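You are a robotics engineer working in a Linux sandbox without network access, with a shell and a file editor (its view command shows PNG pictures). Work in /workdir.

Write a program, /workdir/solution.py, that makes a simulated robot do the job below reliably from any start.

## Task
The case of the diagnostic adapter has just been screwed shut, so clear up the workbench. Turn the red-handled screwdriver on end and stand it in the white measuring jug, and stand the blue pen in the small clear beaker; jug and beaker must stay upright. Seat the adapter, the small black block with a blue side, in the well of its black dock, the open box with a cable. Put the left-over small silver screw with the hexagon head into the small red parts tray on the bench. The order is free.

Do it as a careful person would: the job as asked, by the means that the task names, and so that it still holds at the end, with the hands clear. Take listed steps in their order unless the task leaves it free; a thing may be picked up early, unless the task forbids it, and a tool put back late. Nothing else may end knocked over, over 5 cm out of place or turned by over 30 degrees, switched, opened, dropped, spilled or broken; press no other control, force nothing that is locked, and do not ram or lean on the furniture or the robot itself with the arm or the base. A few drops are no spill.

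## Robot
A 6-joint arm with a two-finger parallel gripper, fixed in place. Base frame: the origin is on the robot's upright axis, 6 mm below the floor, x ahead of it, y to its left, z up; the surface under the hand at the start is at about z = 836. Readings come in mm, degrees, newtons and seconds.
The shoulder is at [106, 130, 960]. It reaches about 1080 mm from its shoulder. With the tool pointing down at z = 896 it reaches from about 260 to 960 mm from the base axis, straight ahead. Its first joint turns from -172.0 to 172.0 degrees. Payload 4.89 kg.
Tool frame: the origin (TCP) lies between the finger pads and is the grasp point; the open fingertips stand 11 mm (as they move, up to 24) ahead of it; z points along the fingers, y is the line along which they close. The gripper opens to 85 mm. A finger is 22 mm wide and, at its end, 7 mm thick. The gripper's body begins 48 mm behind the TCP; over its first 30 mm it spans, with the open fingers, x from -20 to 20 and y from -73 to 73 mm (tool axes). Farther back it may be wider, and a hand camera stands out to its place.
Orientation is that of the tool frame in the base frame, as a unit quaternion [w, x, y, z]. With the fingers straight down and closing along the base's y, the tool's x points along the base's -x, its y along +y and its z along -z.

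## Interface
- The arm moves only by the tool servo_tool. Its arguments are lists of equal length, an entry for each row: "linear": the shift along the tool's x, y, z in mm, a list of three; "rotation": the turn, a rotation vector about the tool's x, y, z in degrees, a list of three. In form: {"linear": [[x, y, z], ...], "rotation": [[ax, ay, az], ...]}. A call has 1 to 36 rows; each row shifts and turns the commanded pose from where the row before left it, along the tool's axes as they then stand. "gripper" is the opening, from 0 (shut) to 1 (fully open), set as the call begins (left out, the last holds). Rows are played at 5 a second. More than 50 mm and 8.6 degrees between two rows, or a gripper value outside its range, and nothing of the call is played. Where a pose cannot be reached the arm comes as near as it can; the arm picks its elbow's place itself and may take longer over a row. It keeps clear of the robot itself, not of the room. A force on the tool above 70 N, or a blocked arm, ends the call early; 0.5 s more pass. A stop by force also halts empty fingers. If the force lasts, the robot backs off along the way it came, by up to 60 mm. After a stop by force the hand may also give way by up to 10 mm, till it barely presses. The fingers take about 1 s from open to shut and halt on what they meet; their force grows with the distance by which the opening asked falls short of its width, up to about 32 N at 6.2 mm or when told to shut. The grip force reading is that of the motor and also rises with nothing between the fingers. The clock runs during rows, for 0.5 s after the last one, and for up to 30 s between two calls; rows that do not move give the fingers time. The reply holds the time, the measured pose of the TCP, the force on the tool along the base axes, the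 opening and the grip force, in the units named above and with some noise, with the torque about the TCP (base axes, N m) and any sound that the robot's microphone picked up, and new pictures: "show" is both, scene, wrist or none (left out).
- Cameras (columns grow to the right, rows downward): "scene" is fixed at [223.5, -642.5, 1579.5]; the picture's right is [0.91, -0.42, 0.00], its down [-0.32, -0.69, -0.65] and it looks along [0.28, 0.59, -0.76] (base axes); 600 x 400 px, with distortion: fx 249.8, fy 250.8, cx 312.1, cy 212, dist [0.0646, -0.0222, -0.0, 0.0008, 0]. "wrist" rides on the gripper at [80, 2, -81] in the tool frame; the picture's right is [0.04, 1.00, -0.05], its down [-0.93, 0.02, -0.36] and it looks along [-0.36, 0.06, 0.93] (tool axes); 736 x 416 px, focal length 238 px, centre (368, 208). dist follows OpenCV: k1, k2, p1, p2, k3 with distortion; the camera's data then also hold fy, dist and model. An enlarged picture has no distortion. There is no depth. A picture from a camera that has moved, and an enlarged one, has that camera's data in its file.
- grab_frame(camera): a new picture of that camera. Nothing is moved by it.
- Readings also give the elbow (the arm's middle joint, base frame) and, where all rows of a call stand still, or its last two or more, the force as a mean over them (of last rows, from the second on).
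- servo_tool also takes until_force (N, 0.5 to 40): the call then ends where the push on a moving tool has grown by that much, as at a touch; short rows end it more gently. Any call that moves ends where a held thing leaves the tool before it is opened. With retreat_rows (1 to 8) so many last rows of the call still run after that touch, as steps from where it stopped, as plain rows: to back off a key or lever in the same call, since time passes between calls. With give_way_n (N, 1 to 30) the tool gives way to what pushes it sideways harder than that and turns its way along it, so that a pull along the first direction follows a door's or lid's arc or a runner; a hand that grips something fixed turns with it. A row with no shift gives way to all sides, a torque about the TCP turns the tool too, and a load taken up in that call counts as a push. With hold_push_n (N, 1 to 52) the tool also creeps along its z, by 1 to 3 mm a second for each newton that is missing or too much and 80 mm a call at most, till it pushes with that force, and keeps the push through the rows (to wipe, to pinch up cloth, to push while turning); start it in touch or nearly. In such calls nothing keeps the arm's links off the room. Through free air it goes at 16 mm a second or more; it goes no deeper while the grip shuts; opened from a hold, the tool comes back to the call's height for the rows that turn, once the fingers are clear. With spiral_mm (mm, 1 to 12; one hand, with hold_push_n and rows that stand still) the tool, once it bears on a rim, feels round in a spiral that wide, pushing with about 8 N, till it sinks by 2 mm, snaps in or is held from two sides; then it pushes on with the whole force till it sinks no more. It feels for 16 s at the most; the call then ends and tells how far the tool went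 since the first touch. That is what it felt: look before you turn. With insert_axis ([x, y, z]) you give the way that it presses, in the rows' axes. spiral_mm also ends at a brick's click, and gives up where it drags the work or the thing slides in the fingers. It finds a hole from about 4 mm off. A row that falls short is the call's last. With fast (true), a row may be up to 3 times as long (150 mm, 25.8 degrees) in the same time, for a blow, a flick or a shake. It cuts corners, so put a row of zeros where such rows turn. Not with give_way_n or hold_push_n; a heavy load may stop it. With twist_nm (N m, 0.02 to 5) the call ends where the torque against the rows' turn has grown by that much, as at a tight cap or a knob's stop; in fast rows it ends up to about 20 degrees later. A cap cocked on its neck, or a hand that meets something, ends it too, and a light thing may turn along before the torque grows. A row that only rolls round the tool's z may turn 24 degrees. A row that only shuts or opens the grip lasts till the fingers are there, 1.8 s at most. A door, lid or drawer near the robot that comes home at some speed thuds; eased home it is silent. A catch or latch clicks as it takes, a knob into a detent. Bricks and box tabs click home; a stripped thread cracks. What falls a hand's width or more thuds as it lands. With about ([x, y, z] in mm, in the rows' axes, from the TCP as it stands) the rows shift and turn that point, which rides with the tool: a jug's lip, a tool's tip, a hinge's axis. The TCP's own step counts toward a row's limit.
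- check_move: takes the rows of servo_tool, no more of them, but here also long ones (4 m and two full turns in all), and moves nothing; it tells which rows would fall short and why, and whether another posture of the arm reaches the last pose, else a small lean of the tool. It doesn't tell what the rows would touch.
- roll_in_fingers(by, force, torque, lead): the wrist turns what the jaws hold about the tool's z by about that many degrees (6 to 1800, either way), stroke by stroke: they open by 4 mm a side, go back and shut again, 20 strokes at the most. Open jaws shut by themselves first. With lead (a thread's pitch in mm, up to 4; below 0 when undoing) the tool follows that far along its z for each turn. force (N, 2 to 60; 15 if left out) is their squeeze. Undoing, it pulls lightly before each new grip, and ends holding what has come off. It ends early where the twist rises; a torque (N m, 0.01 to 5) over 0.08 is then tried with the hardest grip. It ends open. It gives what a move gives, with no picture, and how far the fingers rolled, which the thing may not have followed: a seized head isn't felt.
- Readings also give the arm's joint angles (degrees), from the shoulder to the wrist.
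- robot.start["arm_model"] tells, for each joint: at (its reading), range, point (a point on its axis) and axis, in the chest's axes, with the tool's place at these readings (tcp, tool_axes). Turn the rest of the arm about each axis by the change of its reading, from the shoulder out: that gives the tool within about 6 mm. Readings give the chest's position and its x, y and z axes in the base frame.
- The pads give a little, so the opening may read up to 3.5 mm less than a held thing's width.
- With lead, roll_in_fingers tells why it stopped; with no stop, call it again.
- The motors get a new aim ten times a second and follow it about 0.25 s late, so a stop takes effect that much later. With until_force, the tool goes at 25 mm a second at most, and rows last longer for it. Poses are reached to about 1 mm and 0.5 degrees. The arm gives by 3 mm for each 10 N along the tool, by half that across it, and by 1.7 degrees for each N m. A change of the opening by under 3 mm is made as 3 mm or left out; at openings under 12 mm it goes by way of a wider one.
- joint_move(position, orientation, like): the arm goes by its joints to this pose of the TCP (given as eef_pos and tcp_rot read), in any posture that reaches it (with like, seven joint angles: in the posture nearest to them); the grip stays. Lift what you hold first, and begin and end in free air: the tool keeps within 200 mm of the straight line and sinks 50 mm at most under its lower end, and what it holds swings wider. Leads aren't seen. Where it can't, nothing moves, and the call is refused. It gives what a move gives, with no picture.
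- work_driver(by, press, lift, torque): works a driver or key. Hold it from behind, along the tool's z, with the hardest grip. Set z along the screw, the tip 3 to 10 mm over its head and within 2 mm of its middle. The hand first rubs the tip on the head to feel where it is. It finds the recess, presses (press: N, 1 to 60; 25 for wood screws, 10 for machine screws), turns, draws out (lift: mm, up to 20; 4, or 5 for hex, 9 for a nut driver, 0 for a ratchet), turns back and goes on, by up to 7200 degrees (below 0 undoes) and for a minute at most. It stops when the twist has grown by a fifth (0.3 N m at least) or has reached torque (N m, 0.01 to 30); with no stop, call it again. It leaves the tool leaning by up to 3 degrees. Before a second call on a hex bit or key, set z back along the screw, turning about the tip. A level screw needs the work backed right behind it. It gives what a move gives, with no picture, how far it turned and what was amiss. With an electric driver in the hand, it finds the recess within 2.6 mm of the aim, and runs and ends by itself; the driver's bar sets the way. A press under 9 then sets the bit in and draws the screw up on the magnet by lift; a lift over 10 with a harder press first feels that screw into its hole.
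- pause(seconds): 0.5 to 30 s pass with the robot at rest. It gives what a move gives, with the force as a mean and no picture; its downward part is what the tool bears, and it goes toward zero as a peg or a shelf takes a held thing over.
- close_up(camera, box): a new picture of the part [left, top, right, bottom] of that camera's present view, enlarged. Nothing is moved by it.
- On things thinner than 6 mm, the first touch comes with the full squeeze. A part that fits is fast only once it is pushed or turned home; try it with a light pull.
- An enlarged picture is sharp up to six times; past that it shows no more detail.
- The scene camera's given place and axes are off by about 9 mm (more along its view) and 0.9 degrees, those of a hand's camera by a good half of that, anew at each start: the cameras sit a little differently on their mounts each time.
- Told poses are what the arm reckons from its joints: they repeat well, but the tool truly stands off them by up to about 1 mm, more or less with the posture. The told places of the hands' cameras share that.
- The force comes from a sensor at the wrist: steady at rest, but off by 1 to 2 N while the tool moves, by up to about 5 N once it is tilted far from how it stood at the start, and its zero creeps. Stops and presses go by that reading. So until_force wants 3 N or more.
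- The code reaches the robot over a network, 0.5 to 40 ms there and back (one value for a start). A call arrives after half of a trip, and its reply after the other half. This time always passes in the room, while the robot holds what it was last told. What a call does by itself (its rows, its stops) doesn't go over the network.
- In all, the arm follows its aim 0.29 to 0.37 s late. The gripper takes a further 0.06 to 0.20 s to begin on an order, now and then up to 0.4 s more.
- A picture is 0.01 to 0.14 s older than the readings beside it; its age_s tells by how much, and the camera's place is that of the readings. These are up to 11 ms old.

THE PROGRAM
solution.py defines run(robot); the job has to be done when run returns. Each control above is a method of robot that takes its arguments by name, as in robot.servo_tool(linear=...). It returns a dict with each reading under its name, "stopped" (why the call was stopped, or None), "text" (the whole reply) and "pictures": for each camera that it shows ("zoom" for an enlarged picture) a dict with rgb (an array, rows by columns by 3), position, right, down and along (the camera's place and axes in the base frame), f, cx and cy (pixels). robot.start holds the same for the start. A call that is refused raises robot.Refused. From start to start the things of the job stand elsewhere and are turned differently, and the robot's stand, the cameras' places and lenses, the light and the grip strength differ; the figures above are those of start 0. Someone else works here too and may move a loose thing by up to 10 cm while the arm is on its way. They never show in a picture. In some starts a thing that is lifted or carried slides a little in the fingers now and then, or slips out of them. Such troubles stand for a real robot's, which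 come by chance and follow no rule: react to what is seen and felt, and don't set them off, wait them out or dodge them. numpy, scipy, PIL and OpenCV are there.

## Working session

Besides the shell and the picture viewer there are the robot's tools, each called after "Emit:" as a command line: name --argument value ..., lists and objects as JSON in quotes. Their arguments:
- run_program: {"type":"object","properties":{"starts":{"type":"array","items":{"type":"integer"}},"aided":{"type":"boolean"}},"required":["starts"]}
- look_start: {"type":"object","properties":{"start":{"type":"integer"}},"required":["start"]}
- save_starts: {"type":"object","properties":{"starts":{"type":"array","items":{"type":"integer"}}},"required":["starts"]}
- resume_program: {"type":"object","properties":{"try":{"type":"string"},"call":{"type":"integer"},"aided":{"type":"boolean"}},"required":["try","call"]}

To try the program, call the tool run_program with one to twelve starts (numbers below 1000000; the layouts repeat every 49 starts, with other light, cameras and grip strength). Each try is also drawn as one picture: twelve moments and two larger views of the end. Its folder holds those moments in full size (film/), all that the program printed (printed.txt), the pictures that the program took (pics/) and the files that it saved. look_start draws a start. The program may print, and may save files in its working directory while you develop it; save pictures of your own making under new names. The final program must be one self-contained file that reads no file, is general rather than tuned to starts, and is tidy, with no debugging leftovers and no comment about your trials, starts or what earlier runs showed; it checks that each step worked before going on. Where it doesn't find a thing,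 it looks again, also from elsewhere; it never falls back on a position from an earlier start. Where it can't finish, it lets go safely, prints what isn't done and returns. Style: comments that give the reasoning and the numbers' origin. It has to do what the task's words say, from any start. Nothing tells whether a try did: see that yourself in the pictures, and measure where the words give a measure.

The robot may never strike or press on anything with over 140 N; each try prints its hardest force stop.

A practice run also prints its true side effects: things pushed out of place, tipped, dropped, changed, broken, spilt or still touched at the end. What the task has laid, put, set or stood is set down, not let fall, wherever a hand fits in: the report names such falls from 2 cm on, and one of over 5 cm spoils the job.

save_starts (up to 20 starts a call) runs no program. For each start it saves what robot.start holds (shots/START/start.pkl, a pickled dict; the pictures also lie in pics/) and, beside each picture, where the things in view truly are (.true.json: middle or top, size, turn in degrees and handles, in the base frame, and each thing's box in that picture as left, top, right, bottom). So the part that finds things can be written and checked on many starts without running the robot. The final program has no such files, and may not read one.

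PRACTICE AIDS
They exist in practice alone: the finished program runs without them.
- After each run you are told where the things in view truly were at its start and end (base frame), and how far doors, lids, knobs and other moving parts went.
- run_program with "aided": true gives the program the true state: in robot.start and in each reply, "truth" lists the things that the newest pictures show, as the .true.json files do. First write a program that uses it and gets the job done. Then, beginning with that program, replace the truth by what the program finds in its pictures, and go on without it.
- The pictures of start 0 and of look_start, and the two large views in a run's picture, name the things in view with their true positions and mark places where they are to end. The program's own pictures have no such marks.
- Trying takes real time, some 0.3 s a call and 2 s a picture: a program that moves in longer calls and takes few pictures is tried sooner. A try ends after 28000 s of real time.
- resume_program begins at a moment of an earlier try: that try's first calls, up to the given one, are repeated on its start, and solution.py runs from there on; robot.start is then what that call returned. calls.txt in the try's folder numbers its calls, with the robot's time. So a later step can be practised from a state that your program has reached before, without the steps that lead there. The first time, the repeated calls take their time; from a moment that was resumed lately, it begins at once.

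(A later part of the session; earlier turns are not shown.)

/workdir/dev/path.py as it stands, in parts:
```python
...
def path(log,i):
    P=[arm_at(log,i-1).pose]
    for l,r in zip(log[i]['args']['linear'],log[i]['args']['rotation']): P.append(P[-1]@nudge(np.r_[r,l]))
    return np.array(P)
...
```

```bash
cd /workdir && python - <<'E'
import cv2,numpy as np,glob,os
fs=sorted(glob.glob('runs/035_start9831/pics/*.png'))
z=[i for i,f in enumerate(fs) if 'zoom' in f][0]
ims=[]
for f in fs[z:z+16]:
    im=cv2.imread(f); im=(255*(im/255)**.65).astype(np.uint8)[:,90:-90]
    im=cv2.resize(im,(300,224),interpolation=cv2.INTER_AREA); cv2.putText(im,os.path.basename(f)[:5],(3,16),0,.55,(0,255,255),2); ims.append(im)
cv2.imwrite('/tmp/b.png',np.vstack([np.hstack(ims[i:i+4]) for i in range(0,16,4)]))
E
cd runs; echo "tries with slips: $(grep -l 'slipped' 03[2-5]_*/printed.txt | wc -l), slips: $(cat 03[2-5]_*/printed.txt | grep -c slipped)"; echo "missed: $(grep -l 'missed' 03[2-5]_*/printed.txt | wc -l)"; cat 03[2-5]_*/printed.txt | sort | uniq -c; for d in 03[2-5]_*; do cmp -s $d/solution.py ../solution.py || echo differs $d; done
```

```text
tries with slips: 18, slips: 27
missed: 9
     42 All four things are seen to be in their places.
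      1 Setback: the adapter did not go into the dock.
      6 Setback: the adapter seems to have been moved.
      7 Setback: the adapter slipped out of the fingers.
      1 Setback: the fingers met something on their way down to the screw.
      4 Setback: the fingers missed the pen.
      4 Setback: the fingers missed the screw.
      1 Setback: the fingers missed the screwdriver.
      1 Setback: the pen seems to have been moved.
      7 Setback: the pen slipped out of the fingers.
      1 Setback: the screw seems to have been moved.
      4 Setback: the screw slipped out of the fingers.
      2 Setback: the screwdriver seems to have been moved.
      9 Setback: the screwdriver slipped out of the fingers.
```

View /tmp/b.png

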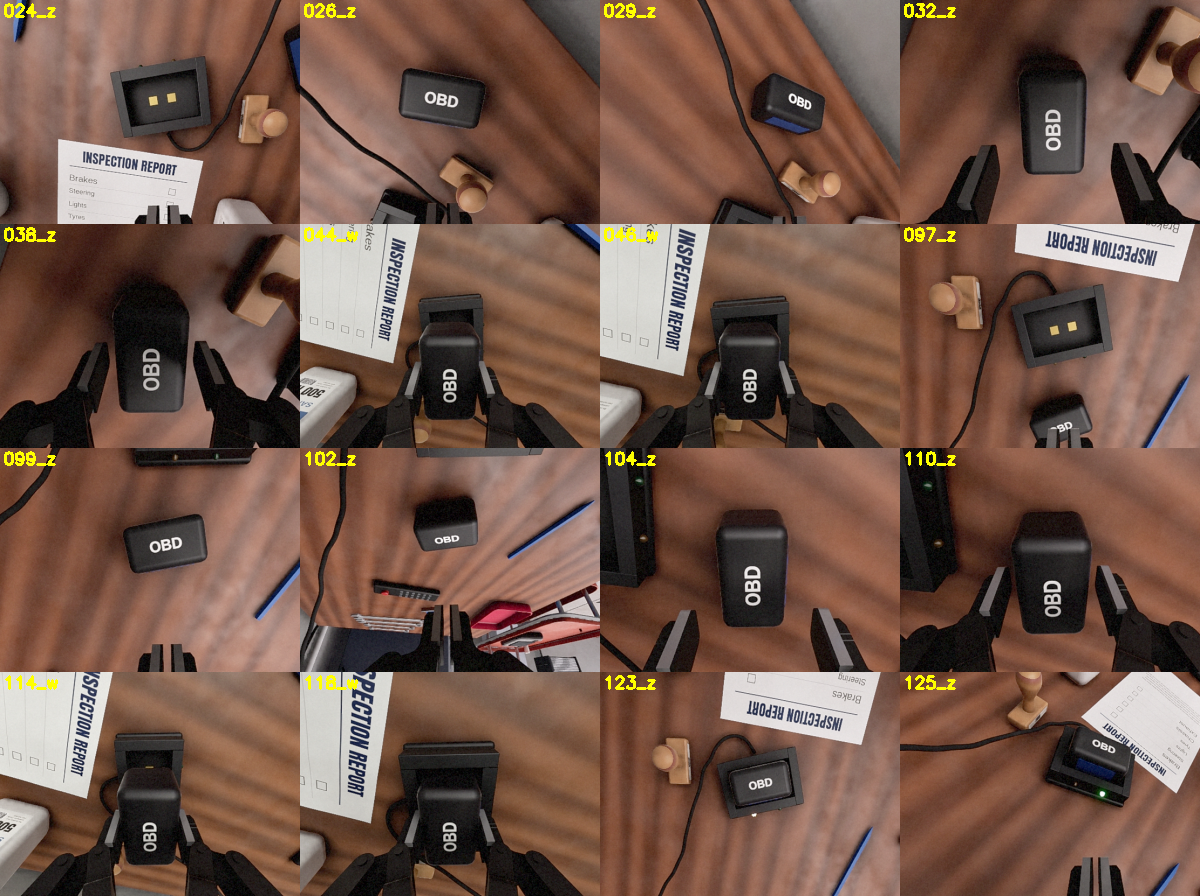

